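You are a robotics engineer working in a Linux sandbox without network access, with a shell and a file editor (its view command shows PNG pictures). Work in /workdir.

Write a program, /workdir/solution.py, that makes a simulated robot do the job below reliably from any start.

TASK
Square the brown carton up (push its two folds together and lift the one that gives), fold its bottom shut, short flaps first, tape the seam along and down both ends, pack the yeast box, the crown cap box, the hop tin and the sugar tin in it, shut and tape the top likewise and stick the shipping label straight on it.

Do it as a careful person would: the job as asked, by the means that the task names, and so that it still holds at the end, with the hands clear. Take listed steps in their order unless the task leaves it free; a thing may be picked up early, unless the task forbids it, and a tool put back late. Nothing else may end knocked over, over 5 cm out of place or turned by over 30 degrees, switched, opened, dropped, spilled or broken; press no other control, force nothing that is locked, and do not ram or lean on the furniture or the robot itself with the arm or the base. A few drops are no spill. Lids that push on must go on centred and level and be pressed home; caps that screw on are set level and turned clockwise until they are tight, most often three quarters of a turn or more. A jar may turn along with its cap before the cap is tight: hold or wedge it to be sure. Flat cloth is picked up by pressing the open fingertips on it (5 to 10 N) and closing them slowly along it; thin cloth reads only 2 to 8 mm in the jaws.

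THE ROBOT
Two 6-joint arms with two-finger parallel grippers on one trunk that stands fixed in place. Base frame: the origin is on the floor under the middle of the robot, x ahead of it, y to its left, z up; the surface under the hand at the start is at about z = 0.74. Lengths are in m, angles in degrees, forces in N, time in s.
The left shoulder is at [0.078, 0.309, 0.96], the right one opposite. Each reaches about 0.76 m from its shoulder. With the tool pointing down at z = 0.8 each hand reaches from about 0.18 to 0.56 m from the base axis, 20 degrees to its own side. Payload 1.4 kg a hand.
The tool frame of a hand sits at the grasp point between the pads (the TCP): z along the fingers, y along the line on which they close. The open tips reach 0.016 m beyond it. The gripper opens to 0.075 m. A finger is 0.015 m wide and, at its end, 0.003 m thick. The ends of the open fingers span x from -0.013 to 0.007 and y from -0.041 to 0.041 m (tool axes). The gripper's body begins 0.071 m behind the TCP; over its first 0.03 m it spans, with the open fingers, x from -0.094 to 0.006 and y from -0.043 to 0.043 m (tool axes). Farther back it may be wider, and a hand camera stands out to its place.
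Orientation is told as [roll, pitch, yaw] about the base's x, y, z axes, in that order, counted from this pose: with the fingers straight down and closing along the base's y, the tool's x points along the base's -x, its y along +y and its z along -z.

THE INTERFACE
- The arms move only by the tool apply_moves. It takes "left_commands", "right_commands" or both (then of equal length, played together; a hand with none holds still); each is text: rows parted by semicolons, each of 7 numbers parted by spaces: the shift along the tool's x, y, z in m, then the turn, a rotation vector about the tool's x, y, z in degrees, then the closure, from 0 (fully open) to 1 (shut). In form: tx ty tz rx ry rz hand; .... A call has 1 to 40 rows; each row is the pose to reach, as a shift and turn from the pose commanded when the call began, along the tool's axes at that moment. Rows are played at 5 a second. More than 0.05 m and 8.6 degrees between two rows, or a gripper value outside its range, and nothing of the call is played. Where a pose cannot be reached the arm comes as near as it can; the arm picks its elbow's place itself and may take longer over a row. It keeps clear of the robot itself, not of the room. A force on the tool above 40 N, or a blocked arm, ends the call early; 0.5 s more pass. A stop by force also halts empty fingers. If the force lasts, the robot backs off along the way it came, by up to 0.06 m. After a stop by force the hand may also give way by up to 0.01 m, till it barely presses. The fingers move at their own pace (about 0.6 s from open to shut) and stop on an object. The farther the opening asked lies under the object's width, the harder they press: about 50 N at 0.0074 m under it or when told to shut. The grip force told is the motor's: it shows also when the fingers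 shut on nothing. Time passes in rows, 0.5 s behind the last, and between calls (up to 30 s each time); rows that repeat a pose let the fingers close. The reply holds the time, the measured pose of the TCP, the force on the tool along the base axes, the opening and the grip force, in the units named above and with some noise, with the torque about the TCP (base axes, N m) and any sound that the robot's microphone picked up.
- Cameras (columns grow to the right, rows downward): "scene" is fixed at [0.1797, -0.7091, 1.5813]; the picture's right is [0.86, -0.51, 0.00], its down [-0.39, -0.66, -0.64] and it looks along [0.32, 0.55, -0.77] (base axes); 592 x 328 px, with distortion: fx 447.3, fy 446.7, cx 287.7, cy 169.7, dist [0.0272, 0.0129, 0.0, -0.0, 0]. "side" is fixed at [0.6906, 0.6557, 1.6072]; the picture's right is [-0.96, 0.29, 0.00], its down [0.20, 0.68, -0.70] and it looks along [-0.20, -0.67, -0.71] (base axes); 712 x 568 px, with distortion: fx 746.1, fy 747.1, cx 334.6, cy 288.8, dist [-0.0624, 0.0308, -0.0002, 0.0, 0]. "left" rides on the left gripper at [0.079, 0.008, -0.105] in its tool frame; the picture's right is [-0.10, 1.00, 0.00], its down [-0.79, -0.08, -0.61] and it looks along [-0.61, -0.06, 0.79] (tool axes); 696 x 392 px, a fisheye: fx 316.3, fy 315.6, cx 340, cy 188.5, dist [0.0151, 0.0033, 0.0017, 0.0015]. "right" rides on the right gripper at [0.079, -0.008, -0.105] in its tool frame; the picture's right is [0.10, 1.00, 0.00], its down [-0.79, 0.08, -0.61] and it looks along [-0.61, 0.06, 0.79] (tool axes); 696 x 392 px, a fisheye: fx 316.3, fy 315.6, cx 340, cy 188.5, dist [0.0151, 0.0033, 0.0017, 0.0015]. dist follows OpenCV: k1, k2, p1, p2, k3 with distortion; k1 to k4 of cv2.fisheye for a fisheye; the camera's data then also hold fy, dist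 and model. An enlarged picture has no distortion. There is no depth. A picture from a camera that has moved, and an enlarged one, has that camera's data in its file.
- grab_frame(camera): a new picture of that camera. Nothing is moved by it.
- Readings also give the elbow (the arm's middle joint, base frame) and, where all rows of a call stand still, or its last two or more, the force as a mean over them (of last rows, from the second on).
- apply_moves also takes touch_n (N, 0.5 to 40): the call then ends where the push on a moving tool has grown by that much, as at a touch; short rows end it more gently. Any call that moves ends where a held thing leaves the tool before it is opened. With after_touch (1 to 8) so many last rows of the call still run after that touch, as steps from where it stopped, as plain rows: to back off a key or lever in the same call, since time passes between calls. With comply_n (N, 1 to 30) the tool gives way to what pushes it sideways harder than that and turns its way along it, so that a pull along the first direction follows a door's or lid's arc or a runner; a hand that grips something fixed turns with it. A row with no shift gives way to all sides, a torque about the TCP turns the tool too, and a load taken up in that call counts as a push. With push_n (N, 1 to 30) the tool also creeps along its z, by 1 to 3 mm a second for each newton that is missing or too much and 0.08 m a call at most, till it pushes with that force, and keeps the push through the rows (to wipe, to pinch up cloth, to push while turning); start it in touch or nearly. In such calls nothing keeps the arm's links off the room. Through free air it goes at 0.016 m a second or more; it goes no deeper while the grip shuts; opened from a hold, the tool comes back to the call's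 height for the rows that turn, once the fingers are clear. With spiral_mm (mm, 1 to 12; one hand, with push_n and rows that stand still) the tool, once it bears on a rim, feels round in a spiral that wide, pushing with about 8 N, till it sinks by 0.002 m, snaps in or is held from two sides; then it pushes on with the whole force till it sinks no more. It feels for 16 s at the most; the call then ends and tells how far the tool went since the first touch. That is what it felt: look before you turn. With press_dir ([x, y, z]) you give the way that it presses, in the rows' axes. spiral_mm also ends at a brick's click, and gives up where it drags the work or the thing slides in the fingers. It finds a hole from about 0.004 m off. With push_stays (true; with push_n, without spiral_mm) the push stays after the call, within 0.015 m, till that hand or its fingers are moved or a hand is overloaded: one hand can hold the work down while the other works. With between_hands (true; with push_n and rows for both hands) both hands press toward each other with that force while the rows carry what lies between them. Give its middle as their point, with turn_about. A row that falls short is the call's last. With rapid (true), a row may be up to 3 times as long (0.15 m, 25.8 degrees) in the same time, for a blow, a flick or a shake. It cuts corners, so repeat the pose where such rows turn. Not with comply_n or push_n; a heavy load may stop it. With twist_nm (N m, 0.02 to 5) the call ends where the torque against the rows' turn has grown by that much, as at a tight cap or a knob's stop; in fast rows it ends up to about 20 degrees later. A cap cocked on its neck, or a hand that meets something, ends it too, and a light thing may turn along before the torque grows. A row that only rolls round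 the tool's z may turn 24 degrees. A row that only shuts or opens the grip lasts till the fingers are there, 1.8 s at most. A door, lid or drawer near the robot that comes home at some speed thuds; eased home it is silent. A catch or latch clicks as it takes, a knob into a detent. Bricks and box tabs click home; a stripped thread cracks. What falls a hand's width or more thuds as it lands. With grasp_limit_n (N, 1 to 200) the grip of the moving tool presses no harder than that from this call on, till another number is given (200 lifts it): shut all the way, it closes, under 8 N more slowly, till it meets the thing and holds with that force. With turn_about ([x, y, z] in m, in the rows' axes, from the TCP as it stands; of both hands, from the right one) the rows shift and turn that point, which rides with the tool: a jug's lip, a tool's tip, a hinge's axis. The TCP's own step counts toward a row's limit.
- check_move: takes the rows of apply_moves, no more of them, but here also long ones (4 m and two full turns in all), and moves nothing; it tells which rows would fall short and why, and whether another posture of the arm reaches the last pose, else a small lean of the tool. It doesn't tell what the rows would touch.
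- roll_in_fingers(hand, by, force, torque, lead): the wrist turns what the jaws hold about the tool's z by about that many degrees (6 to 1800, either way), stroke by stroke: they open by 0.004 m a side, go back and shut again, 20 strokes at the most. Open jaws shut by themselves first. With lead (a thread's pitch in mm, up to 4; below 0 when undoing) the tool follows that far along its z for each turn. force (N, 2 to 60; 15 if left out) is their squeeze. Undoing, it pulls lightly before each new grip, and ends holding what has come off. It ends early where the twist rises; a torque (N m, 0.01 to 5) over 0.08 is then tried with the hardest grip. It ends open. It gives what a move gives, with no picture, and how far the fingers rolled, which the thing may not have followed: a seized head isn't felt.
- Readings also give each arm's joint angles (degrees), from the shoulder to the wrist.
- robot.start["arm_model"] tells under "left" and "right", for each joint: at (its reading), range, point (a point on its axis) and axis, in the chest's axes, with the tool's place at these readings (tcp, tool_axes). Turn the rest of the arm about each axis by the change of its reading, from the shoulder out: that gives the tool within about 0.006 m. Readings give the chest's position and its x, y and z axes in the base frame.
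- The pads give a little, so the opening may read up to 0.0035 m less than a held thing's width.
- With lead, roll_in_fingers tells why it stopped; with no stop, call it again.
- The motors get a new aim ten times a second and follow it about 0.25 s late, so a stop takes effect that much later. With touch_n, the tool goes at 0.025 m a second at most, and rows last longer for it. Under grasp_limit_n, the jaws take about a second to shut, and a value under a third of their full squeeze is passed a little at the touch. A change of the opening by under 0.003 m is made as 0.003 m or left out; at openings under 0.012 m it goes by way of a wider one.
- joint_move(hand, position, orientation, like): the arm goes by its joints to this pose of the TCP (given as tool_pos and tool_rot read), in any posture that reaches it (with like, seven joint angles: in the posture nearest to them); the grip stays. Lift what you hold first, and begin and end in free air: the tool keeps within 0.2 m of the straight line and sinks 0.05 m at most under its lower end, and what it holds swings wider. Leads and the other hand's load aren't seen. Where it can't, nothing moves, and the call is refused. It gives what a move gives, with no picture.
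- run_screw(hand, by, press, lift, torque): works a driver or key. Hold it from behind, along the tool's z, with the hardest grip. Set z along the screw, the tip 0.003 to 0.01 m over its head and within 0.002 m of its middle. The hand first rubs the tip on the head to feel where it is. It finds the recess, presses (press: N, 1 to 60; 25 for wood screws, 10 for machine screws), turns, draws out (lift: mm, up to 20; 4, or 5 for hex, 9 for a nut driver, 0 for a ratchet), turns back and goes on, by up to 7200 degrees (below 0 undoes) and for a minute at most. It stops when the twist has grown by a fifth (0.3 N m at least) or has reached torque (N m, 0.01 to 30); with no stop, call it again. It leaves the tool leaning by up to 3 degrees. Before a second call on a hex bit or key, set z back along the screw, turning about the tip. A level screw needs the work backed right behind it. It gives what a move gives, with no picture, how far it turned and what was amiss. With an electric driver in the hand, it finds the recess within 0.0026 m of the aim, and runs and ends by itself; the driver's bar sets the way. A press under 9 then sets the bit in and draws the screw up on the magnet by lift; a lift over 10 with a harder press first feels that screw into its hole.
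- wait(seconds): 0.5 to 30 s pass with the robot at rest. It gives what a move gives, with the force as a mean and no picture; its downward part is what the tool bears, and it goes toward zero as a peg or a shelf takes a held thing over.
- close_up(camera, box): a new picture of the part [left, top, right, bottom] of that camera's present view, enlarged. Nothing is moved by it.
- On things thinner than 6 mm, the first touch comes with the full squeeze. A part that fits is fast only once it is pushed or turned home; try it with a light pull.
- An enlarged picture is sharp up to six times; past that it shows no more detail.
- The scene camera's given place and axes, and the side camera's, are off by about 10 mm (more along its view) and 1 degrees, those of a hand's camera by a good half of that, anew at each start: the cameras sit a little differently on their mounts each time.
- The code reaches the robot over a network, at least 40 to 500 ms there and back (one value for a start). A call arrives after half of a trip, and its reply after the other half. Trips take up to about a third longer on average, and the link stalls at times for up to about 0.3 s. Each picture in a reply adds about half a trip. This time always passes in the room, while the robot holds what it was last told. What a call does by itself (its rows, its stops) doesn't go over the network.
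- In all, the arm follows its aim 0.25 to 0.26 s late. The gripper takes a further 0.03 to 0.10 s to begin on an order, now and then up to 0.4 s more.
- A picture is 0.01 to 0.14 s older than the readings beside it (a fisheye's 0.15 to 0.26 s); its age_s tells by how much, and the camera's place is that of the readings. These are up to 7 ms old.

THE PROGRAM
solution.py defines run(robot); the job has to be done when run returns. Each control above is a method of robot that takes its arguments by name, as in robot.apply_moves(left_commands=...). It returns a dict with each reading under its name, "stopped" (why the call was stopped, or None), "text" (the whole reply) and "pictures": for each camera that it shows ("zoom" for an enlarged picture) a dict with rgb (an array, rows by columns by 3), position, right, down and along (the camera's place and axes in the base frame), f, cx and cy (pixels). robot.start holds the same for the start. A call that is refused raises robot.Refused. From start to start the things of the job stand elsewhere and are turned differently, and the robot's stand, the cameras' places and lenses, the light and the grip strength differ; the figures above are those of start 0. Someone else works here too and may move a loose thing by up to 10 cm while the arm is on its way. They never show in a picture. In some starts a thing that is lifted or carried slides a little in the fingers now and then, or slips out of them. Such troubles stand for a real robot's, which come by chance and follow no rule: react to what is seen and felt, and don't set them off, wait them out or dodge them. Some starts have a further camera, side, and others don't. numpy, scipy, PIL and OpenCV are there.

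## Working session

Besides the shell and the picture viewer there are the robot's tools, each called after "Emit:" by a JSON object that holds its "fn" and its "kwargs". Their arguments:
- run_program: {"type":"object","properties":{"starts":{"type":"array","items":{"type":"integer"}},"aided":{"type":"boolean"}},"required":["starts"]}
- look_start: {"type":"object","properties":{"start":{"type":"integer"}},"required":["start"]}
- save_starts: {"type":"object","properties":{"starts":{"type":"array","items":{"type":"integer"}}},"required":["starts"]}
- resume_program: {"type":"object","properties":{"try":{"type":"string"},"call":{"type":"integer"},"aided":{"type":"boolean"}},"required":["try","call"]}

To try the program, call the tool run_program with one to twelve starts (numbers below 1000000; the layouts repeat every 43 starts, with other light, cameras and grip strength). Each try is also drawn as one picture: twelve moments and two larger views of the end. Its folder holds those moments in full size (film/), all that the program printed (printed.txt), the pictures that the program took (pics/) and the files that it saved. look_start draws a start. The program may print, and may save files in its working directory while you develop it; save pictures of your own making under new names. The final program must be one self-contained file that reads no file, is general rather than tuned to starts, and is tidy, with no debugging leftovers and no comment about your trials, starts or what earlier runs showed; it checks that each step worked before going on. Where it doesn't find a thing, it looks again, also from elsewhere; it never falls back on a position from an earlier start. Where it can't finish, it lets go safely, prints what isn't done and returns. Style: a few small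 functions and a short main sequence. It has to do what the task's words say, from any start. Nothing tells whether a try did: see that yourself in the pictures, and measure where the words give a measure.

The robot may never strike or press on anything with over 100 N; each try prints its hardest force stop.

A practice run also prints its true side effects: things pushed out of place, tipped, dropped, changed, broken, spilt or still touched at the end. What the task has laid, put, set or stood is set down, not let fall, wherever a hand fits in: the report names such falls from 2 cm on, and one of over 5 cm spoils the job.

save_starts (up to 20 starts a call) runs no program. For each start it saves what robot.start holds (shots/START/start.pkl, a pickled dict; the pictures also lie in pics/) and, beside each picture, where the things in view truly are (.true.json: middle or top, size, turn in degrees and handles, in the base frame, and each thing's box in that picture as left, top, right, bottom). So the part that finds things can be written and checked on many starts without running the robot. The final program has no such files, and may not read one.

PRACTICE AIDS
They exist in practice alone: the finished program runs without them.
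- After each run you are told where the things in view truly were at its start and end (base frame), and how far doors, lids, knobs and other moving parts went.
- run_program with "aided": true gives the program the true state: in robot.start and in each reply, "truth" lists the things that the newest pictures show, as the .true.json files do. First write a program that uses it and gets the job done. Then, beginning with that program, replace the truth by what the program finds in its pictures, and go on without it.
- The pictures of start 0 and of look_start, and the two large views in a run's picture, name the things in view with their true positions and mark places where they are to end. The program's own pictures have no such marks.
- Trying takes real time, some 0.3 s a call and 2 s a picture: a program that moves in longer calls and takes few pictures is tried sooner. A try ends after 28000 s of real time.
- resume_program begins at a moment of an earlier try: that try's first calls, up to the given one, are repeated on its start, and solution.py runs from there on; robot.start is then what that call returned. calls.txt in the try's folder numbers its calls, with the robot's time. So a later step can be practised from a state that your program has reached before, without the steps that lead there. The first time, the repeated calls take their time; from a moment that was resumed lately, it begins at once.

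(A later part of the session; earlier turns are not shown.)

```bash
cd /workdir && cat src/f_flaps.py src/h_pack.py src/y_main.py src/z_dev.py; cat lg.sh tr.sh off.py
```

```text
'## The flaps'
def on_flap(hinge,M,angle): return tip(move(hinge,(0,.066*sin(angle),.066*cos(angle))),M,(0,0,.012))
def fold(job,hands,start,end,force,back,seconds=8):
    """Push two opposite flaps over with shut fingertips, in step, let the creases set and draw back.

    `hands` gives each arm's hinge and the axes of its tool; the axes may depend on the angle."""
    def at(arm,angle): hinge,M=hands[arm];return on_flap(hinge,M(angle) if callable(M) else M,angle)
    def push(arm,angle,newtons): return arm.loaded(at(arm,angle),newtons*hands[arm][0][:3,:3]@(0,cos(angle),-sin(angle)))
    def reached(arm): return np.arctan2(*move(inv(hands[arm][0])@arm.pose,(0,0,.012))[1:])/DEG
    job.go({arm:[(raised(at(arm,start),.05),1),at(arm,start),at(arm,max(start,-18))] for arm in hands},grasp_limit_n=200);was,more=-99,0
    while more<5 and(behind:=[arm for arm in hands if reached(arm)<end-6]):
        now=np.mean([reached(arm) for arm in behind]);more+=1.5*(now-was<5);was=now;log('   fold',[round(reached(a)) for a in hands],more)
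        job.go({arm:push(arm,min(now+22,end),force*np.clip((now+26)/35,.2,1)+more) for arm in behind},speed=.12,hold=1)
    least=min(map(reached,hands));job.wait(seconds);log('   folded',[round(reached(a)) for a in hands]);snap('fold')
    job.go({arm:[at(arm,angle) for angle in np.linspace(reached(arm),back,4)]+[raised(at(arm,back),.05)] for arm in hands},speed=.15)
    need(least>end-12,'a flap would not fold')
def splay_long_flaps(job):
    """Bend the long flaps a little outward, so that the short ones pass between them."""
    carton=settle(job)
    hands={arm:(carton.hinge(1-arm.side)@rz(180),carton.frame@leaning(36*arm.side,0,90+90*arm.side)) for arm in job.arms}
    fold(job,hands,-20,35,4.5,-15,.5);carton.values[[4,6]]=-16
def fold_short_flaps(job):
    carton=settle(job);frame=carton.frame
    def steep(k): return lambda angle:frame@leaning(k*np.interp(angle,(100,150),(32,22)),0,90+90*k)
    fold(job,{arm:(carton.hinge(2-arm.side),steep(arm.side)) for arm in job.arms},-34,152,4.5,45);carton.values[[5,7]]=95
def turn_carton(job,goal,slack=(.015,5)):
    """Bring the open carton to a place, pinched by a long flap."""
    for _ in range(4):
        carton=job.inspect();start=carton.frame;lift=.002 if carton.stance is UPRIGHT else .02
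        if all(apart(start,goal)<slack): return
        way=[raised(between(start,goal,t),lift) for t in np.linspace(0,1,5)]
        flaps=[inv(start)@carton.hinge(i)@rx(-carton.values[4+i]) for i in(0,2)]
        grips=[(arm,flap@tip((.02*np.sign(lean),0,.064),leaning(lean,0,yaw))) for arm in job.arms for flap in flaps for yaw in(0,180) for lean in range(-40,41,10)]
        arm,grip=max(grips,key=lambda g:g[0].ease(*[raised(F@g[1],z) for F in way[::2] for z in(0,.025)]));log('turn',arm.name,mm(grip[:3,3]),grip[:3,2])
        job.go({arm:[(raised(start@grip,.045),.15),start@grip]},hold=1);need(job.grip(arm)>.001,'a long flap was missed')
        job.go({arm:[F@grip for F in way]+[goal@grip]},speed=.1,spin=30,hold=1)
        job.go({arm:[(None,.4),None,raised(goal@grip,.045)]});carton.values[:3]=*goal[:2,3],heading(goal)%360
    raise Trouble('the carton did not come to its place')
def settle(job):
    """Measure the open carton; if it has been pushed well away from the middle of the bench, bring it back."""
    turn_carton(job,job.bench(.39,.04,90) if job.carton.stance is UPRIGHT else job.bench(.37,0,90),(.05,12));return job.carton
def fold_long_flaps(job):
    """Turn the seam toward the robot and crease the long flaps; they stay about half open."""
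    turn_carton(job,job.middle(.43,.03,165));carton=job.carton
    hands={job.left:(carton.hinge(0),carton.frame@leaning(20,-32,180)),job.right:(carton.hinge(2),carton.frame@leaning(15,35,180))}
    fold(job,hands,min(*carton.values[[4,6]],0)-28,86,7,20);carton.values[[4,6]]=53
    need(min(job.inspect().values[[4,6]])>35,'the long flaps did not stay folded')

'## Turning the carton over'
def lay_on_end(job):
    """Squeeze the long walls between the fingertips, which hold only if they stand nearly square, and lay the carton on its end."""
    carton=job.carton;start,end=carton.frame@shift(z=.138),job.middle(.46,0)@shift(z=.124)@ry(90)
    way=clear_of_table([between(start,end,t) for t in np.linspace(0,1,10)],np.eye(4),[(x,0,z) for x in(-.124,.124) for z in(-.138,.051)],.012)
    def grip(arm,lean,pitch,roll):
        k=arm.side;return tip((0,k*.089,0),ry(-pitch)@axes((0,-k*sin(lean),cos(lean)),(-k,0,0),(0,-k*cos(lean),-sin(lean)))@rz(roll))
    angles=[(lean,pitch,roll) for lean in(10,13,16) for pitch in range(30,91,10) for roll in(0,180)]
    best={arm:max(angles,key=lambda a:min(6,arm.ease(*[P@grip(arm,*a) for P in way],wrist=2))-a[0]/3-a[2]/900) for arm in job.arms};grips={arm:grip(arm,*best[arm]) for arm in job.arms};log('flip',*best.values())
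    def squeeze(poses,gap=0,force=0):
        return {arm:[(arm.loaded(P@shift(y=arm.side*gap)@G,P[:3,:3]@(0,-arm.side*force,0)),.15 if arm is job.left else 1) for P in poses] for arm,G in grips.items()}
    job.go(squeeze([raised(start,.06)],.08));job.go(squeeze([start],.02));job.go(squeeze([start]),speed=.06);job.go(squeeze([start],0,8),speed=.06,hold=1)
    job.go(squeeze(way+[end],0,8),speed=.1,spin=25,hold=1);snap('flip');job.go(squeeze([end]),speed=.06);job.go(squeeze([end],.025),speed=.1)
    job.go({arm:shift(-.03,.03*arm.side,.12)@arm.aim for arm in job.arms});carton.stance,carton.values[:3]=ON_END,(*end[:2,3],0)
def set_upright(job):
    """Pinch a long flap and swing the carton from its end on to its taped bottom."""
    arm,carton=job.left,job.carton;goal=job.bench(.39,.04,90);start=carton.frame@ON_END
    grip=shift(0,-.087,LONG_HINGE)@rx(-carton.values[4])@tip((.03,0,.056),ry(22)@DOWN)
    job.go({job.right:mirrored(job.right,.3,.33,.97,0,-25,0),arm:(start@shift(.025,0,.045)@grip,.3)},hold=1);job.go({arm:start@grip},speed=.1,hold=1)
    need(job.grip(arm)>.001,'a long flap was missed');corners=ring(.124,.089,-.053,1)+ring(.124,.089,.136,1)
    way=clear_of_table([between(start@grip,goal@UPRIGHT@grip,t) for t in np.linspace(0,1,13)],grip,corners,.02)
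    job.go({arm:way},speed=.12,spin=30,hold=1);job.go({arm:goal@UPRIGHT@grip},speed=.05,hold=1)
    job.go({arm:[(None,.4),None,goal@UPRIGHT@shift(.02,0,.06)@grip]});carton.stance,carton.values[:3]=UPRIGHT,(*goal[:2,3],90)
def turn_over(job):
    carton=job.carton;carton.turning=True
    if carton.stance is BOTTOM_UP: carton.stance,carton.other_flaps,carton.values[2:]=TOP_DOWN,90,(carton.values[2]-180,180-carton.values[3],0,0,0,0)
    if job.inspect().stance is TOP_DOWN: lay_on_end(job)
    if job.inspect().stance is ON_END: set_upright(job)
    need(job.inspect().stance is UPRIGHT,'the carton is not upright');carton.turning=False;turn_carton(job,job.bench(.39,.04,90))
'## Packing'
def in_carton(job,x,y,z,pitch=0):
    """The left hand in or over the open carton."""
    return job.carton.frame@shift(x,y,z)@ry(pitch)@rz(180)@DOWN
def lies_inside(job,good):
    """Look into the carton for a good's colour."""
    job.go({job.left:(in_carton(job,.07,0,.245,8),0)},hold=1);view,=job.look('left')
    shown=view.see(good.colour,move(job.carton.frame,grid(np.arange(-.11,.11,.004),np.arange(-.075,.075,.004),.04))).mean()
    log('inside',good.name,'%.3f'%shown);return shown>.01
def pack_one(job,good):
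    """Lower a good into its slot between the standing flaps."""
    arm=job.left;settle(job);take(job,good,UPRIGHT_GRIP);y,floor=SLOTS[good.name];height=good.grip[2,3]
    def at(x,y,z,pitch=0): return in_carton(job,x,y,z+height,pitch)
    way=[at(-.015,0,.215,10),at(-.008,0,.17,5),at(0,y/2,.1),at(0,y,floor+.045)]
    job.go({arm:[raised(arm.aim,.07),at(.24,.02,.215,15),way[0]]},hold=1);job.go({arm:way[1:]},speed=.12,hold=1)
    job.go({arm:at(0,y,floor+.001)},speed=.06,hold=2);need(arm.gap>.03,f'the {good.name} slipped');good.grip=None;job.loose.remove(good)
    job.go({arm:(None,1-(2*good.half[1]+.012)/.075)},hold=2,grasp_limit_n=200);job.go({arm:way[::-1]},speed=.15);log(lies_inside(job,good))
def pack(job):
    for good in job.goods:
        if good in job.loose and good.lost and lies_inside(job,good): job.loose.remove(good)
        if good in job.loose: pack_one(job,good)

'## The label'
def pinching(frame,yaw,x,z):
    """The pose of a hand that pinches the label's free end, which it bends up, at that place of the frame."""
    return frame@tip((x,0,z),ry(28)@rz(yaw)@ry(-90)@rz(90)@DOWN)
def lay_label(job,place):
    """Peel the label off by its free end, and let it down on its place, far end first."""
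    arm,label=job.right,job.label;clutter=job.clutter(label)
    def comfort(yaw):
        poses=[pinching(label.frame,yaw,x,Label.HEIGHT+z) for x,z in((-.04,0),(-.1,.05))]
        room=min(distance(move(M,HAND_POINTS),clutter) for M in poses)
        return min(10,arm.ease(*poses,pinching(place,yaw,-.04,0),pinching(place,yaw,-.09,.07)),400*room-10)-abs(yaw-5)/8
    yaw=max(range(-30,41,10),key=comfort);log('label',yaw,comfort(yaw))
    def at_feeder(x,z): return pinching(label.frame,yaw,x,Label.HEIGHT+z)
    def at_carton(x,z): return pinching(place,yaw,x,z)
    job.go({job.left:mirrored(job.left,.33,.42,1.,0,-20,0)});job.hover(label,lambda:{arm:(at_feeder(-.1,.05),.55)},'right')
    job.go({arm:[at_feeder(-.075,.003),at_feeder(-.04,.003)]},speed=.06,hold=1);job.go({arm:(at_feeder(-.0385,.008),.88)},hold=2);job.grip(arm)
    job.go({arm:[at_feeder(-.06,.016),at_feeder(-.1,.06)]},speed=.04)
    job.go({arm:[placed(at_feeder(-.12,.14)[:3,3],between(arm.aim,at_carton(0,0),.3)),at_carton(-.02,.1),at_carton(-.02,.08)]},hold=1);snap('hanging','right')
    job.go({arm:[at_carton(*point) for point in((-.02,.05),(-.03,.035),(-.038,.012),(-.038,-.005))]},speed=.04,hold=2)
    job.go({arm:[at_carton(-.038,.012),(at_carton(-.038,.016),.85)]},speed=.04,hold=3)
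    job.go({arm:[at_carton(-.07,.025),at_carton(-.09,.07)]},speed=.04);job.go({arm:[raised(arm.aim,.06),mirrored(arm,*WATCH)]});snap('laid')
def label_turn(job,place):
    """By how much the label on the carton is turned from its place; None if it is not there."""
    def shape(values): return blocks((place@shift(*values[:2])@rz(values[2]),Label.HALF))
    values,_,agree=fit(job.look(),shape,(0,0,0),(.015,.015,8),'paper',('card','tape'));log('label at',values,agree)
    return values[2] if agree>.35 else None
def stick_label(job):
    """Lay the label beside the tape, along the seam, and press it down."""
    arm,carton=job.left,job.inspect();place=carton.top@shift(y=-.042)@rz(180)
    def press(x,z,force=0): return arm.loaded(place@tip((x,0,z),leaning(-8,15,0)),(0,0,-force))
    if label_turn(job,place) is None: lay_label(job,place)
    job.go({arm:(press(.035,.06),1)})
    for x in(.035,0,-.04):
        job.go({arm:[press(x,.02),press(x,0),press(x,0,8)]},speed=.07,hold=2);job.go({arm:[press(x,0),press(x,.02)]},speed=.1)
    job.go({arm:press(-.04,.08)});job.watch();turned=label_turn(job,place)
    need(turned is not None,'the label is not on the carton');need(abs(turned)<8,'the label is askew')
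'## The job'
STEPS=(('looking round',survey),('making room',clear_bench),('squaring the carton up',square_up),
    ('opening the long bottom flaps out',splay_long_flaps),('folding the short bottom flaps',fold_short_flaps),('folding the long bottom flaps',fold_long_flaps),('taping the bottom',tape_seam),
    ('turning the carton over',turn_over),('opening the long top flaps out',splay_long_flaps),('packing',pack),
    ('folding the short top flaps',fold_short_flaps),('folding the long top flaps',fold_long_flaps),('taping the top',tape_seam),
    ('putting the tape gun back',return_gun),('sticking the label on',stick_label))
def rise(job,arm,z):
    """Lift a hand to that height at least, and put its aim right, which a stop leaves uncertain."""
    job.go({arm:raised(arm.aim,max(.02,z-arm.aim[2,3]))},speed=.12);job.jump(arm,arm.aim)
def put_back(job):
    """Set the gun or a good that is still in a hand down where it was taken."""
    gun=job.gun
    if gun.grip is not None and job.right.gap>.012:
        rise(job,job.right,job.right.aim[2,3]+.09);job.go({job.right:shift(y=max(-.15,-.3-job.right.aim[1,3]))@job.right.aim});lay_gun(job,gun.frame)
    for good in job.goods:
        if good.grip is not None and job.left.gap>.03: rise(job,job.left,1.);set_down(job,good,good.values)
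def let_go(job):
    """Set down whatever the hands hold, open them and stand them aside."""
    job.wait(.5);put_back(job)
    for good in job.goods: good.lost|=good.grip is not None
    for thing in job.loose: thing.grip=None
    job.go({arm:[arm.pose,(None,0),None] for arm in job.arms},speed=.1,hold=1,grasp_limit_n=200)
    job.go({arm:raised(arm.aim@shift(z=-.03),.02) for arm in job.arms},speed=.08)
    job.go({arm:raised(arm.aim,max(.02,1.07-arm.aim[2,3])) for arm in job.arms},speed=.12)
    for arm in job.arms: job.jump(arm,mirrored(arm,*WATCH))
def attempt(job,step,tries=5):
    """Do a step; after trouble, let go, look round and begin it again. Tells whether it got done."""
    for again in range(min(tries,TRIES)):
        try:
            if again: let_go(job)
            if again and step is not survey: find_all(job,look_round(job,OVERLOOK))
            step(job);return True
        except Exception as trouble: log('TROUBLE',trouble if isinstance(trouble,Trouble) else traceback.format_exc());snap('trouble')
    return False
def give_up(job,todo):
    attempt(job,let_go,2);attempt(job,return_gun,2);attempt(job,let_go,1);print('Not done:',', '.join(todo))
# ---------------- development harness (not part of the final program)
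import pickle,base64,zlib,time,traceback
from PIL import Image
np.set_printoptions(precision=3,suppress=True,linewidth=250)
class Dev: gauge=None;agree=[];t=0;n=0;k=0;truth={};job=None;step='';file=open('log.txt','a');dry=False
def log(*a): Dev.file.write('[%d %.0fs] '%(Dev.n,Dev.t)+' '.join(str(x) for x in a)+'\n');Dev.file.flush()
def mm(v): return '('+' '.join('%d'%round(x*1000) for x in v)+')'
class Spy:
    def __init__(s,robot): s.robot=robot;s.start=robot.start;s.Refused=robot.Refused
    def __getattr__(s,name):
        def call(**kw):
            r=getattr(s.robot,name)(**kw);Dev.n+=1;Dev.t=r.get('time_s',Dev.t);Dev.last=r
            for t in r.get('truth',[]): Dev.truth[t['name']]=dict(t,n=Dev.n)
            return r
        return call
def true_of(name,key='centre'):
    t=Dev.truth.get(name);return t and t.get(key)
def flaps(r): return ' '.join('%s%.0f'%(''.join(w[0] for w in t['name'].split()[2:]),t['now']) for t in sorted(r.get('truth',[]),key=lambda t:t['name']) if 'now' in t and(abs(t['now'])>1.5))
def snap(tag='',cam='side',at=None,rad=.25):
    "debug picture"
    if Dev.dry or not SNAPS: return
    if cam not in Dev.cams: cam='scene'
    if at is None and cam=='side': at=(.42,0,.85);rad=.36
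    if at is None: r=Dev.job.robot.grab_frame(camera=cam)
    else:
        p=Dev.cams[cam];d=np.asarray(at)-p['position'];z=d@p['along'];H,W=p['shape'][:2]
        u=p['cx']+p['f']*(d@p['right'])/z;v=p['cy']+p['f']*(d@p['down'])/z;k=p['f']*rad/z
        r=Dev.job.robot.close_up(camera=cam,box=[int(x) for x in(max(0,u-k),max(0,v-k*.7),min(W,u+k),min(H,v+k*.7))])
    Dev.k+=1;n='s%03d_%s_%s'%(Dev.n,Dev.step,tag);Image.fromarray(list(r['pictures'].values())[0]['rgb']).save(n+'.jpg',quality=88);log('   snap',n,flaps(r))
_play=Body.play
def play(self,tracks,**o):
    try: _play(self,tracks,**o)
    finally:
        r=Dev.last;ex=[l for l in r['text'].split('\n') if not re.match(r'(time_s|stops so far|left_|right_|chest|(left|right) joints allow|truth|$)',l)]
        log('  play',len(next(iter(tracks.values()))),o or '',*['%s %s e%s %.0fdeg F%s g%.1f q%s'%(a.name[0].upper(),mm(a.pose[:3,3]),mm(a.reading[:3,3]-a.sent[:3,3]),apart(a.reading,a.sent)[1],mm(np.array(r.get(a.name+'_mean force',r[a.name+'_contact_force']))/1000),a.gap*1000,mm(a.q/DEG/1000)) for a in tracks],*ex)
Body.play=play
_View=View.__init__
def view_init(s,picture,cast,pose,arm=None,q=None):
    _View(s,picture,cast,pose,arm,q);s.picture=picture
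    if Dev.job and not Dev.dry:
        s.n=Dev.n;n='v%03d_%s'%(Dev.n,arm.name if arm else 'scene');Image.fromarray(picture['rgb']).save(n+'.png',compress_level=1)
        pickle.dump(dict(p={k:v for k,v in picture.items() if k!='rgb'},pose=pose,q=s.q,arm=arm and arm.name,step=Dev.step,truth=Dev.last.get('truth'),tools=[a.pose for a in Dev.job.arms]),open(n+'.pkl','wb'))
View.__init__=view_init
def freeze(job):
    import io
    f=io.BytesIO();P=pickle.Pickler(f);names={id(v):k for k,v in globals().items() if isinstance(v,type) or k in('FLAT','BOTTOM_UP','TOP_DOWN','ON_END','UPRIGHT')};names[id(job.robot)]='robot'
    P.persistent_id=lambda o:names.get(id(o)) if names.get(id(o)) in('robot','FLAT','BOTTOM_UP','TOP_DOWN','ON_END','UPRIGHT','Job','Arm','Carton','Good','Gun','Label','Table') else None
    P.dump(job);return f.getvalue()
def thaw(data,robot=None):
    import io
    U=pickle.Unpickler(io.BytesIO(data));U.persistent_load=lambda k:robot if k=='robot' else globals()[k];return U.load()
def checkpoint(index,name):
    job=Dev.job;job.wait(.5);pickle.dump((index,freeze(job),Dev.n,Dev.cams,Dev.gauge),open('ck_%s.pkl'%name,'wb'));log('CHECKPOINT',name,Dev.n)
def truly(thing):
    "true values of a thing, from the pictures of the last few calls"
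    T={k:t for k,t in Dev.truth.items() if t['n']>Dev.n-(30 if Dev.step=='survey' else 3)}
    def true(name,off=(0,0,0),a=0):
        t=T.get(name)
        return t and np.r_[move(spot(*t['centre'][:2],t['yaw']+a),off)[:2],t['yaw']+a]
    if isinstance(thing,Gun): return true('red tape gun',(.141,-.046,0))
    if isinstance(thing,Label): return true('shipping label',a=90)
    if isinstance(thing,Good): return true(thing.name)
    if thing.stance is FLAT: return true('brown carton',(0,-.085,0),90)
    a,b=T.get('brown carton'),T.get('brown carton back wall')
    if a and b: return np.r_[np.add(a['centre'],b['centre'])[:2]/2,a['yaw']]
_find=Thing.find;_fit=fit
def fit(*a,**k): r=_fit(*a,**k);Dev.agree.append(round(float(r[2]),2));return r
def find(thing,views,table=None):
    Dev.agree=[];was=None if thing.values is None else thing.values.copy();ok=_find(thing,views,table);t=truly(thing)
    if ok and t is not None and Dev.gauge is None: Dev.gauge=thing.values[:2]-t[:2]
    log('  find',thing.name,Dev.agree[:1] if ok and len(Dev.agree)>1 else Dev.agree,'%.2f'%ok,ok and '%s %s'%(mm(thing.values[:2]),mm(thing.values[2:]/1000)),'moved',ok and was is not None and mm(thing.values[:2]-was[:2]),'ERR' if ok and t is not None else '',*([mm(thing.values[:2]-t[:2]-Dev.gauge),'%.0f'%wrap(thing.values[2]-t[2],180)] if ok and t is not None else []),
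        flaps({'truth':[t for t in Dev.truth.values() if t['n']>Dev.n-3]}) if isinstance(thing,Carton) and thing.stance is not FLAT else '')
    for v in views:
        if hasattr(v,'n') and len(views)<4: pickle.dump((thing.name,was,thing.values,getattr(thing,'stance',None),getattr(thing,'other_flaps',None)),open('f%03d.pkl'%Dev.n,'wb'))
    return ok
Thing.find=find
def run(robot):
    robot=Spy(robot);first=0
    if STATE:
        first,d,Dev.n,Dev.cams,Dev.gauge=pickle.loads(zlib.decompress(base64.b64decode(STATE)));job=thaw(d,robot);job.__dict__.setdefault('casts',CASTS)
    if STATE and hasattr(job,'gun_home') and first>6: job.gun.home=job.gun_home
    if STATE: pass
    else: job=Job(robot);Dev.cams={k:dict({a:b for a,b in p.items() if a!='rgb'},shape=p['rgb'].shape) for k,p in robot.start['pictures'].items()}
    Dev.job=job;globals().get('PATCH',lambda job:0)(job)
    try:
        for i,(what,step) in enumerate(STEPS):
            if i<first: continue
            Dev.step=step.__name__;Dev.i=i;log('STEP',i,Dev.step);t=time.process_time();ok=attempt(job,step);log('cpu %.0f'%(time.process_time()-t))
            if not ok: log('GAVE UP',Dev.step);snap('gaveup');give_up(job,[w for w,_ in STEPS[i:]]);return
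            if i==0: log('table',np.array(job.table))
            checkpoint(i+1,'%02d_%s'%(i,Dev.step));snap('end')
            if i==STOP: break
        log('DONE')
    except Exception:
        log('CRASH',traceback.format_exc())
        if Dev.dry: raise
#!/bin/bash
# lg.sh RUNGLOB [from-step-regex] [p] : log without plays (p: with plays)
for d in $(ls -d /workdir/runs/$1); do echo "== $d"; sed -n "/${2:-STEP 1}/,\$p" $d/log.txt | sed -E 's/ q\([^)]*\)//g; s/  */ /g' | if [ -z "$3" ]; then grep -vE '\] play|\] cpu|CHECKP' | sed -E 's/ [0-9]+s\]/]/; s/ find / /; s/ moved / mv/' | cut -c1-300; else cut -c1-300; fi; done
#!/bin/bash
# tr.sh RUNGLOB : troubles
for d in $(ls -d /workdir/runs/$1); do echo "== ${d##*_}: $(awk '/STEP/{s=$4} /TROUBLE/{sub(/ *[0-9]+s\] TROUBLE/,"]");gsub(/; the commanded pose.*|\(the readings.*|stopped in row [0-9]+ /,"");printf "%s S%s; ",$0,s} /DONE/{printf "DONE"}' $d/log.txt | sed 's/the //g')"; done
"""offline helpers: from off import *"""
import pickle,os,glob,sys
os.makedirs('/tmp/dry',exist_ok=True);os.chdir('/tmp/dry')
import subprocess
exec(''.join(open(f).read()+'\n' for f in sorted(glob.glob('/workdir/src/[a-z]_*.py')))+'STATE=None;STOP=None;SNAPS=0\n',globals())
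from PIL import Image,ImageDraw
def rd(p): return sorted(glob.glob('/workdir/runs/'+p))[-1]
def load_job(run,name='00'):
    job=thaw(pickle.load(open(sorted(glob.glob(rd(run)+'/ck_%s*.pkl'%name))[-1],'rb'))[1])
    if not hasattr(job,'casts'): job.casts={c:colour_cast(dict(rgb=np.array(Image.open(rd(run)+'/pics/000_%s.png'%c).convert('RGB')))) for c in('left','right','scene')}
    return job
def load_views(run,job,lo=0,hi=9999,step=None):
    V=[]
    for f in sorted(glob.glob(rd(run)+'/v*.pkl'),key=lambda f:int(f.split('/v')[-1].split('_')[0])):
        n=int(f.split('/v')[-1].split('_')[0])
        if not lo<=n<=hi: continue
        d=pickle.load(open(f,'rb'))
        if step and d['step']!=step: continue
        p=dict(d['p'],rgb=np.array(Image.open(f[:-3]+'png')));arm=d['arm'] and getattr(job,d['arm'])
        v=View(p,job.casts[d['arm'] or 'scene'],arm.camera(d['q']) if arm else job.scene,arm,d['q']);v.n=n;v.truth={t['name']:t for t in d['truth'] or []};v.tools=d['tools'];v.extra=d;V.append(v)
    return V
def draw(view,shapes=(),crop=None,size=400,ink=None,edges=None,points=None):
    rgb=view.picture['rgb'] if ink is None else np.uint8(np.repeat(view.ink(ink)[...,None],3,2)*200+view.picture['rgb']*.2)
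    H,W=rgb.shape[:2];box=(0,0,W,H)
    if crop is not None:
        c=view.project(np.array(crop[0]));r=view.focal[0]*crop[1]/np.linalg.norm(crop[0]-view.pose[:3,3]);box=(c[0]-r,c[1]-r*.75,c[0]+r,c[1]+r*.75)
    k=size/(box[2]-box[0]);im=Image.fromarray(rgb).transform((size,int((box[3]-box[1])*k)),Image.EXTENT,box,Image.BICUBIC);D=ImageDraw.Draw(im)
    px=lambda p:(p+.5-box[:2])*k
    for shape,col in zip(shapes,('lime','magenta','cyan','yellow')):
        for pose,half in zip(*shape):
            for a,i,j in np.ndindex(3,2,2):
                P=move(pose,(np.roll((0.,2*i-1,2*j-1),a)+np.outer(np.linspace(-1,1,8),np.eye(3)[a]))*half)
                if (move(inv(view.pose),P)[:,2]>0).all(): D.line([tuple(p) for p in px(view.project(P))],fill=col)
    for p in(edges.pixels if edges else [] if points is None else view.project(points)): x,y=px(p);D.ellipse((x-1,y-1,x+1,y+1),fill='red')
    D.text((2,2),'%s %s'%(getattr(view,'n',''),view.arm.name if view.arm else 'scene'),fill='yellow');return im
def sheet(ims,cols,out='/workdir/m.png'):
    w=max(i.width for i in ims);h=max(i.height for i in ims);S=Image.new('RGB',(w*cols,h*-(-len(ims)//cols)))
    for k,i in enumerate(ims): S.paste(i,(k%cols*w,k//cols*h))
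    S.save(out)
```

```bash
cd /workdir && ./tr.sh '070*' | cut -c1-700; sed -n '/STEP 6/,/TROUBLE/p' runs/070_start68/log.txt | grep -v 'find\|CHECK' | sed -E 's/  */ /g' | cut -c1-260 | tail -48
```

```text
== start46: [396] (right hand): force on tool passed its limit at 40 N  S11; [517] label was not found again S14; [549] label was not found again S14; [581] label was not found again S14; [613] label was not found again S14; [645] label was not found again S14; 
== start49: [123] a long flap was missed S2; [504] tape does not lie all along seam S12; DONE
== start50: [168] long flaps did not stay folded S5; [193] a long flap was missed S5; [239] carton was not found again S5; [265] carton was not found again S5; [291] carton was not found again S5; 
== start56: [433] tape does not lie all along seam S12; DONE
== start63: [372] (left hand): force on tool passed its limit at 40 N  S9; [376] (left hand): force on tool passed its limit at 40 N  S9; [380] (left hand): force on tool passed its limit at 40 N  S9; [384] (left hand): force on tool passed its limit at 40 N  S9; [412] (left hand): force on tool passed its limit at 40 N  S9; [417] (left hand): force on tool passed its limit at 40 N  S9; [421] (left hand): force on tool passed its limit at 40 N  S9; [434] (left hand): force on tool passed its limit at 40 N  S9; 
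== start67: [206] tape gun does not stay in its place S6; [234] tape gun does not stay in its place S6; [323] FORCED retape S6; [610] tape does not lie all along seam S12; [683] tape does not lie all along seam S12; [756] tape does not lie all along seam S12; [829] tape does not lie all along seam S12; [902] tape does not lie all along seam S12; 
== start68: [463] tape does not lie all along seam S12; [536] tape does not lie all along seam S12; [615] tape does not lie all along seam S12; [688] tape does not lie all along seam S12; [761] tape does not lie all along seam S12; 
== start70: [107] carton was not found again S2; [133] carton was not found again S2; [159] carton was not found again S2; [185] carton was not found again S2; [211] carton was not found again S2; 
== start74: [460] tape does not lie all along seam S12; DONE
== start75: [222] tape does not lie all along seam S6; [295] tape does not lie all along seam S6; [368] tape does not lie all along seam S6; [441] tape does not lie all along seam S6; [514] tape does not lie all along seam S6; 
== start79: [266] FORCED retape S6; DONE
== start85: [202] tape gun does not stay in its place S6; [230] tape gun does not stay in its place S6; [258] handle of tape gun was missed S6; [438] (left hand): held thing left tool S9; [604] (right hand): held thing left tool S13; [635] tape gun was not found again S13; [666] tape gun does not stay in its place S13; [697] tape gun does not stay in its place S13; [728] tape gun does not stay in its place S13; 
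[426 922s] play 5 R (548 -13 999) e(4 -10 -32) 5deg F(10 2 -4) g21.7 q(19 27 95 -12 40 -26)
[426 922s] roller (-146 3 -40) []
[427 922s] slide [-0.1 -1.4 -0.6] 0.65
[428 925s] play 9 R (552 -8 995) e(54 -21 7) 18deg F(11 -1 -3) g21.7 q(19 30 90 -8 37 -25) heard: rip
[428 925s] roller (-137 -2 -43) ['rip']
[429 925s] slide [-0.2 -0.7 -0.4] 0.65
[430 928s] play 6 R (554 -8 1028) e(55 -21 -8) 17deg F(8 -1 -6) g21.7 q(19 29 83 1 37 -26) heard: rip
[430 928s] roller (-137 0 -9) ['rip', 'rip']
[431 928s] slide [-0.3 -0.4 -0.4] 0.65
[432 932s] play 8 R (547 -10 1059) e(-3 -4 -45) 9deg F(1 0 -5) g21.7 q(20 25 84 2 39 -29)
[432 932s] roller (-149 1 20) ['rip', 'rip']
[433 932s] slide [-0.3 -0.6 -0.7] 0.65
[434 935s] play 7 R (498 4 1051) e(-4 -3 -26) 6deg F(3 1 -2) g21.7 q(24 16 100 -9 43 -27) heard: rip
[434 935s] roller (-107 -4 13) ['rip']
[435 935s] slide [-0.1 -0.8 -0.5] 0.65
[436 940s] play 14 R (457 13 1047) e(13 2 34) 8deg F(4 1 5) g21.7 q(27 10 107 -9 46 -24) heard: rip
[436 940s] roller (-55 2 9) ['rip', 'rip']
[437 940s] snap s437_tape_seam_top bbf90 btf90 bw92 fbf90 ftf90 lbf90 ltf95 lw88 rtf95
[438 943s] play 7 L (311 67 871) e(1 1 -5) 0deg F(2 -2 -1) g40.8 q(47 7 125 23 107 24)
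[439 945s] play 5 L (363 128 887) e(-2 2 -4) 1deg F(-3 -1 -1) g0.0 q(20 23 100 52 74 5)
[440 948s] play 9 L (418 99 858) e(13 -14 39) 6deg F(1 1 17) g0.0 q(22 38 83 54 74 6)
[441 948s] slide [-0.1 -1. -0.2] 0.65
[442 953s] play 16 R (289 55 1029) e(12 7 45) 10deg F(2 2 4) g21.7 q(59 -14 140 -26 82 -36) heard: rip, rip
[442 953s] roller (36 0 9) ['rip', 'rip', 'rip', 'rip']
[443 953s] slide [ 0.2 -1. 1.6] 0.65
[444 957s] play 12 R (172 84 1004) e(7 2 27) 5deg F(2 3 3) g21.7 q(90 -10 147 -39 115 -44) heard: rip, rip
[444 957s] roller (115 0 10) ['rip', 'rip', 'rip', 'rip', 'rip', 'rip']
[445 957s] slide [ 0.2 -1.3 0.9] 0.65
[446 960s] play 10 R (126 95 991) e(0 0 0) 0deg F(1 -3 -3) g21.7 q(101 -4 145 -43 126 -48) right hand out of reach, approached as far as the arm can: row 7 (row 7: the arm would meet the robot's body; short by 0.005 m and 0.0 degrees)
[446 960s] roller (147 2 12) ['rip', 'rip', 'rip', 'rip', 'rip', 'rip']
[447 960s] slide [ 0.2 -1.6 0.7] 0.65
[448 963s] play 4 R (148 97 996) e(0 0 4) 1deg F(-1 0 -2) g21.7 q(97 -1 148 -56 124 -52)
[448 963s] roller (125 -14 17) []
[449 965s] play 4 R (170 84 988) e(-1 1 6) 1deg F(0 0 -3) g21.7 q(95 0 149 -56 128 -56) L (416 100 857) e(36 -23 48) 12deg F(4 1 22) g0.0 q(22 38 84 53 74 7)
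[450 965s] slide [ 0.2 -1.2 0.2] 0.65
[451 968s] play 9 R (189 74 964) e(2 5 16) 2deg F(0 -1 -1) g21.7 q(94 7 151 -65 131 -61) heard: snap
[451 968s] roller (61 32 14) ['snap']
[452 968s] snap s452_tape_seam_near btf90 fbf90 ftf90 lbf90 ltf95 lw88 rbf90 rtf95 rw88
[453 972s] play 10 R (148 90 1083) e(0 -6 -8) 1deg F(1 1 -9) g21.7 q(92 -19 134 -19 115 -32) L (418 98 857) e(14 -15 42) 7deg F(-1 1 17) g0.0 q(22 38 83 54 74 7) heard: rip
[453 972s] stuck (True, True, True)
[454 977s] play 18 R (293 -196 1045) e(-18 -9 -14) 7deg F(-2 3 -7) g21.7 q(11 -30 118 66 55 -114) heard: snap
[455 978s] play 4 L (417 119 903) e(-2 1 -5) 0deg F(-2 1 -2) g0.0 q(19 34 79 63 73 4)
[456 987s] play 38 R (351 -485 771) e(-12 13 -25) 3deg F(-1 0 -3) g21.7 q(-50 32 120 27 72 86)
[457 989s] play 6 R (358 -486 763) e(6 15 -1) 6deg F(-3 1 8) g21.7 q(-50 34 120 24 71 86)
[458 992s] play 7 R (387 -454 849) e(-1 12 -15) 6deg F(0 0 -1) g59.8 q(-42 22 114 42 71 95)
[460 995s] play 5 L (258 82 928) e(2 1 -1) 0deg F(2 -1 1) g75.0 q(46 -10 128 36 98 26)
[463 995s] tape [ 0.1 0.143 0.148 0.159 0.172 0.172 0.176 0.156 0.003 -0.003]
[463 995s] TROUBLE the tape does not lie all along the seam
```

```bash
cd /workdir && grep -h 'out of reach\|blocked' runs/07*/log.txt runs/069*/log.txt | sed -E 's/^\[[^]]*\] *play [0-9]+ *//; s/ e\([^)]*\) [0-9]+deg F\([^)]*\)//g; s/(left|right) hand out of reach, approached as far as the arm can//' | cut -c1-220 | sort | uniq -c | sort -rn | head -40; for d in runs/070_*; do echo $d $(grep -h 'table \[' $d/log.txt | cut -d']' -f2) $(awk '/STEP (6|12) /{f=1} f&&/find carton/{print $0; f=0}' $d/log.txt | sed -E 's/.*\] [01]\.[0-9]+ (\([^)]*\)) \(([0-9-]+) .*/\1 \2/'); done
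```

```text
      2 R (272 -182 1135) g21.8 q(-8 -14 98 86 42 48) : row 32 (row 32: joint 4 at its end (1 is at the shoulder); short by 0.007 m and 8.0 degrees)
      1 [98 183s] TROUBLE stopped in row 13 (left hand): the arm was blocked (arm near the other arm); the commanded pose is now the measured one
      1 R (336 -404 786) g59.7 q(-40 19 138 17 72 96) : row 1 (row 1: the arm can't take that pose from this posture; short by 0.0 m and 3.0 degrees)
      1 R (141 112 1078) g21.8 q(99 -10 128 -20 128 -42) : row 7 (row 7: the arm would meet the robot's body; short by 0.009 m and 1.0 degrees)
      1 R (137 109 1077) g21.8 q(99 -11 129 -20 129 -42) : row 7 (row 7: the arm would meet the robot's body; short by 0.013 m and 1.0 degrees)
      1 R (137 107 988) g21.7 q(99 0 143 -44 126 -48) : row 8 (row 8: the arm would meet the robot's body; short by 0.013 m and 0.0 degrees)
      1 R (137 107 1077) g21.8 q(100 -11 129 -20 129 -42) : row 7 (row 7: the arm would meet the robot's body; short by 0.008 m and 0.0 degrees)
      1 R (136 105 1076) g21.8 q(100 -12 130 -20 129 -42) : row 7 (row 7: the arm would meet the robot's body; short by 0.009 m and 1.0 degrees)
      1 R (135 106 987) g21.7 q(99 0 143 -45 127 -48) : row 8 (row 8: the arm would meet the robot's body; short by 0.012 m and 0.0 degrees)
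      1 R (135 106 1076) g21.8 q(100 -12 130 -20 129 -43) : row 7 (row 7: the arm would meet the robot's body; short by 0.007 m and 0.0 degrees)
      1 R (133 106 991) g21.7 q(99 -1 143 -43 127 -48) : row 7 (row 7: the arm would meet the robot's body; short by 0.005 m and 0.0 degrees)
      1 R (131 109 991) g22.0 q(98 0 142 -43 127 -45) : row 8 (row 8: the arm would meet the robot's body; short by 0.015 m and 0.0 degrees)
      1 R (131 101 988) g21.7 q(100 -2 144 -44 126 -48) : row 7 (row 7: the arm would meet the robot's body; short by 0.004 m and 0.0 degrees)
      1 R (128 104 990) g22.0 q(99 -1 143 -43 127 -45) : row 7 (row 7: the arm would meet the robot's body; short by 0.006 m and 0.0 degrees)
      1 R (127 104 991) g22.0 q(99 -1 143 -42 127 -44) : row 7 (row 7: the arm would meet the robot's body; short by 0.004 m and 0.0 degrees)
      1 R (126 95 991) g21.7 q(101 -4 145 -43 126 -48) : row 7 (row 7: the arm would meet the robot's body; short by 0.005 m and 0.0 degrees)
      1 R (124 104 990) g22.0 q(100 -1 143 -43 127 -45) : row 8 (row 8: the arm would meet the robot's body; short by 0.013 m and 0.0 degrees)
      1 R (122 97 990) g22.0 q(100 -3 145 -42 127 -44) : row 8 (row 8: the arm would meet the robot's body; short by 0.015 m and 0.0 degrees)
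      1 R (119 110 980) g21.8 q(99 3 145 -49 126 -54) : row 9 (row 9: the arm would meet the robot's body; short by 0.011 m and 0.0 degrees)
      1 L (302 -72 906) g52.9 q(72 18 121 -8 145 33) : row 3 (row 3: the arm would meet the robot's body; short by 0.006 m and 0.0 degrees)
      1 L (300 -66 904) g52.9 q(72 16 125 -12 142 32) : row 3 (row 3: the arm would meet the robot's body; short by 0.005 m and 0.0 degrees)
      1 L (299 -69 907) g52.9 q(74 16 124 -12 144 33) : row 3 (row 3: the arm would meet the robot's body; short by 0.008 m and 0.0 degrees)
      1 L (298 -72 907) g52.9 q(73 17 122 -9 144 36) : row 3 (row 3: the arm would meet the robot's body; short by 0.008 m and 0.0 degrees)
      1 L (297 -72 911) g52.6 q(72 19 119 -2 146 37) : row 3 (row 3: the arm would meet the robot's body; short by 0.014 m and 0.0 degrees)
      1 L (296 -71 907) g52.9 q(73 17 124 -10 145 41) : row 3 (row 3: the arm would meet the robot's body; short by 0.005 m and 0.0 degrees)
      1 L (294 -69 909) g52.8 q(72 17 123 -9 146 35) : row 3 (row 3: the arm would meet the robot's body; short by 0.014 m and 0.0 degrees)
      1 L (291 -59 995) g2.7 q(54 23 73 63 78 -27) R (415 -18 1000) g2.7 q(26 25 77 66 64 108) : row 13 (row 13: the arm would meet the other arm; short by 0.007 m and 1.0 degrees)
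      1 L (286 -6 988) g37.5 q(49 11 91 57 71 -30) R (457 -81 1014) g37.8 q(12 24 78 63 56 102) : row 1 (row 1: the arm can't take that pose from this posture; short by 0.0 m and 5.0 degrees)
      1 L (283 -26 996) g2.7 q(51 15 85 60 78 -23) R (400 15 1005) g2.7 q(30 26 75 66 64 114) stopped in row 13 (left hand): the arm was blocked (arm near the other arm); the commanded pose is now the measured one
      1 L (277 50 982) g37.4 q(45 1 102 55 72 -42) R (452 -28 1014) g37.8 q(20 27 76 60 58 112) : row 1 (row 1: the arm can't take that pose from this posture; short by 0.0 m and 5.0 degrees)
runs/070_start46 table [0.15 0.61 0.57 (410 21) 164 (414 20) 163
runs/070_start49 table [0.28 0.77 0.57 (422 18) 164 (418 24) 163
runs/070_start50 table [0.205 0.68 0.515
runs/070_start56 table [0.145 0.6 0.41 (406 31) 165 (403 28) 163
runs/070_start63 table [0.28 0.74 0.515 (427 24) 162
runs/070_start67 table [0.24 0.73 0.36 (406 23) 164 (403 17) 163
runs/070_start68 table [0.2 0.68 0.415 (408 29) 166 (408 24) 164
runs/070_start70 table [0.285 0.75 0.415
runs/070_start74 table [0.235 0.68 0.46 (411 27) 164 (407 24) 164
runs/070_start75 table [0.195 0.675 0.51 (403 25) 164
runs/070_start79 table [0.24 0.71 0.37 (403 23) 162 (405 22) 163
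runs/070_start85 table [0.24 0.69 0.365 (409 26) 164 (404 21) 164
```

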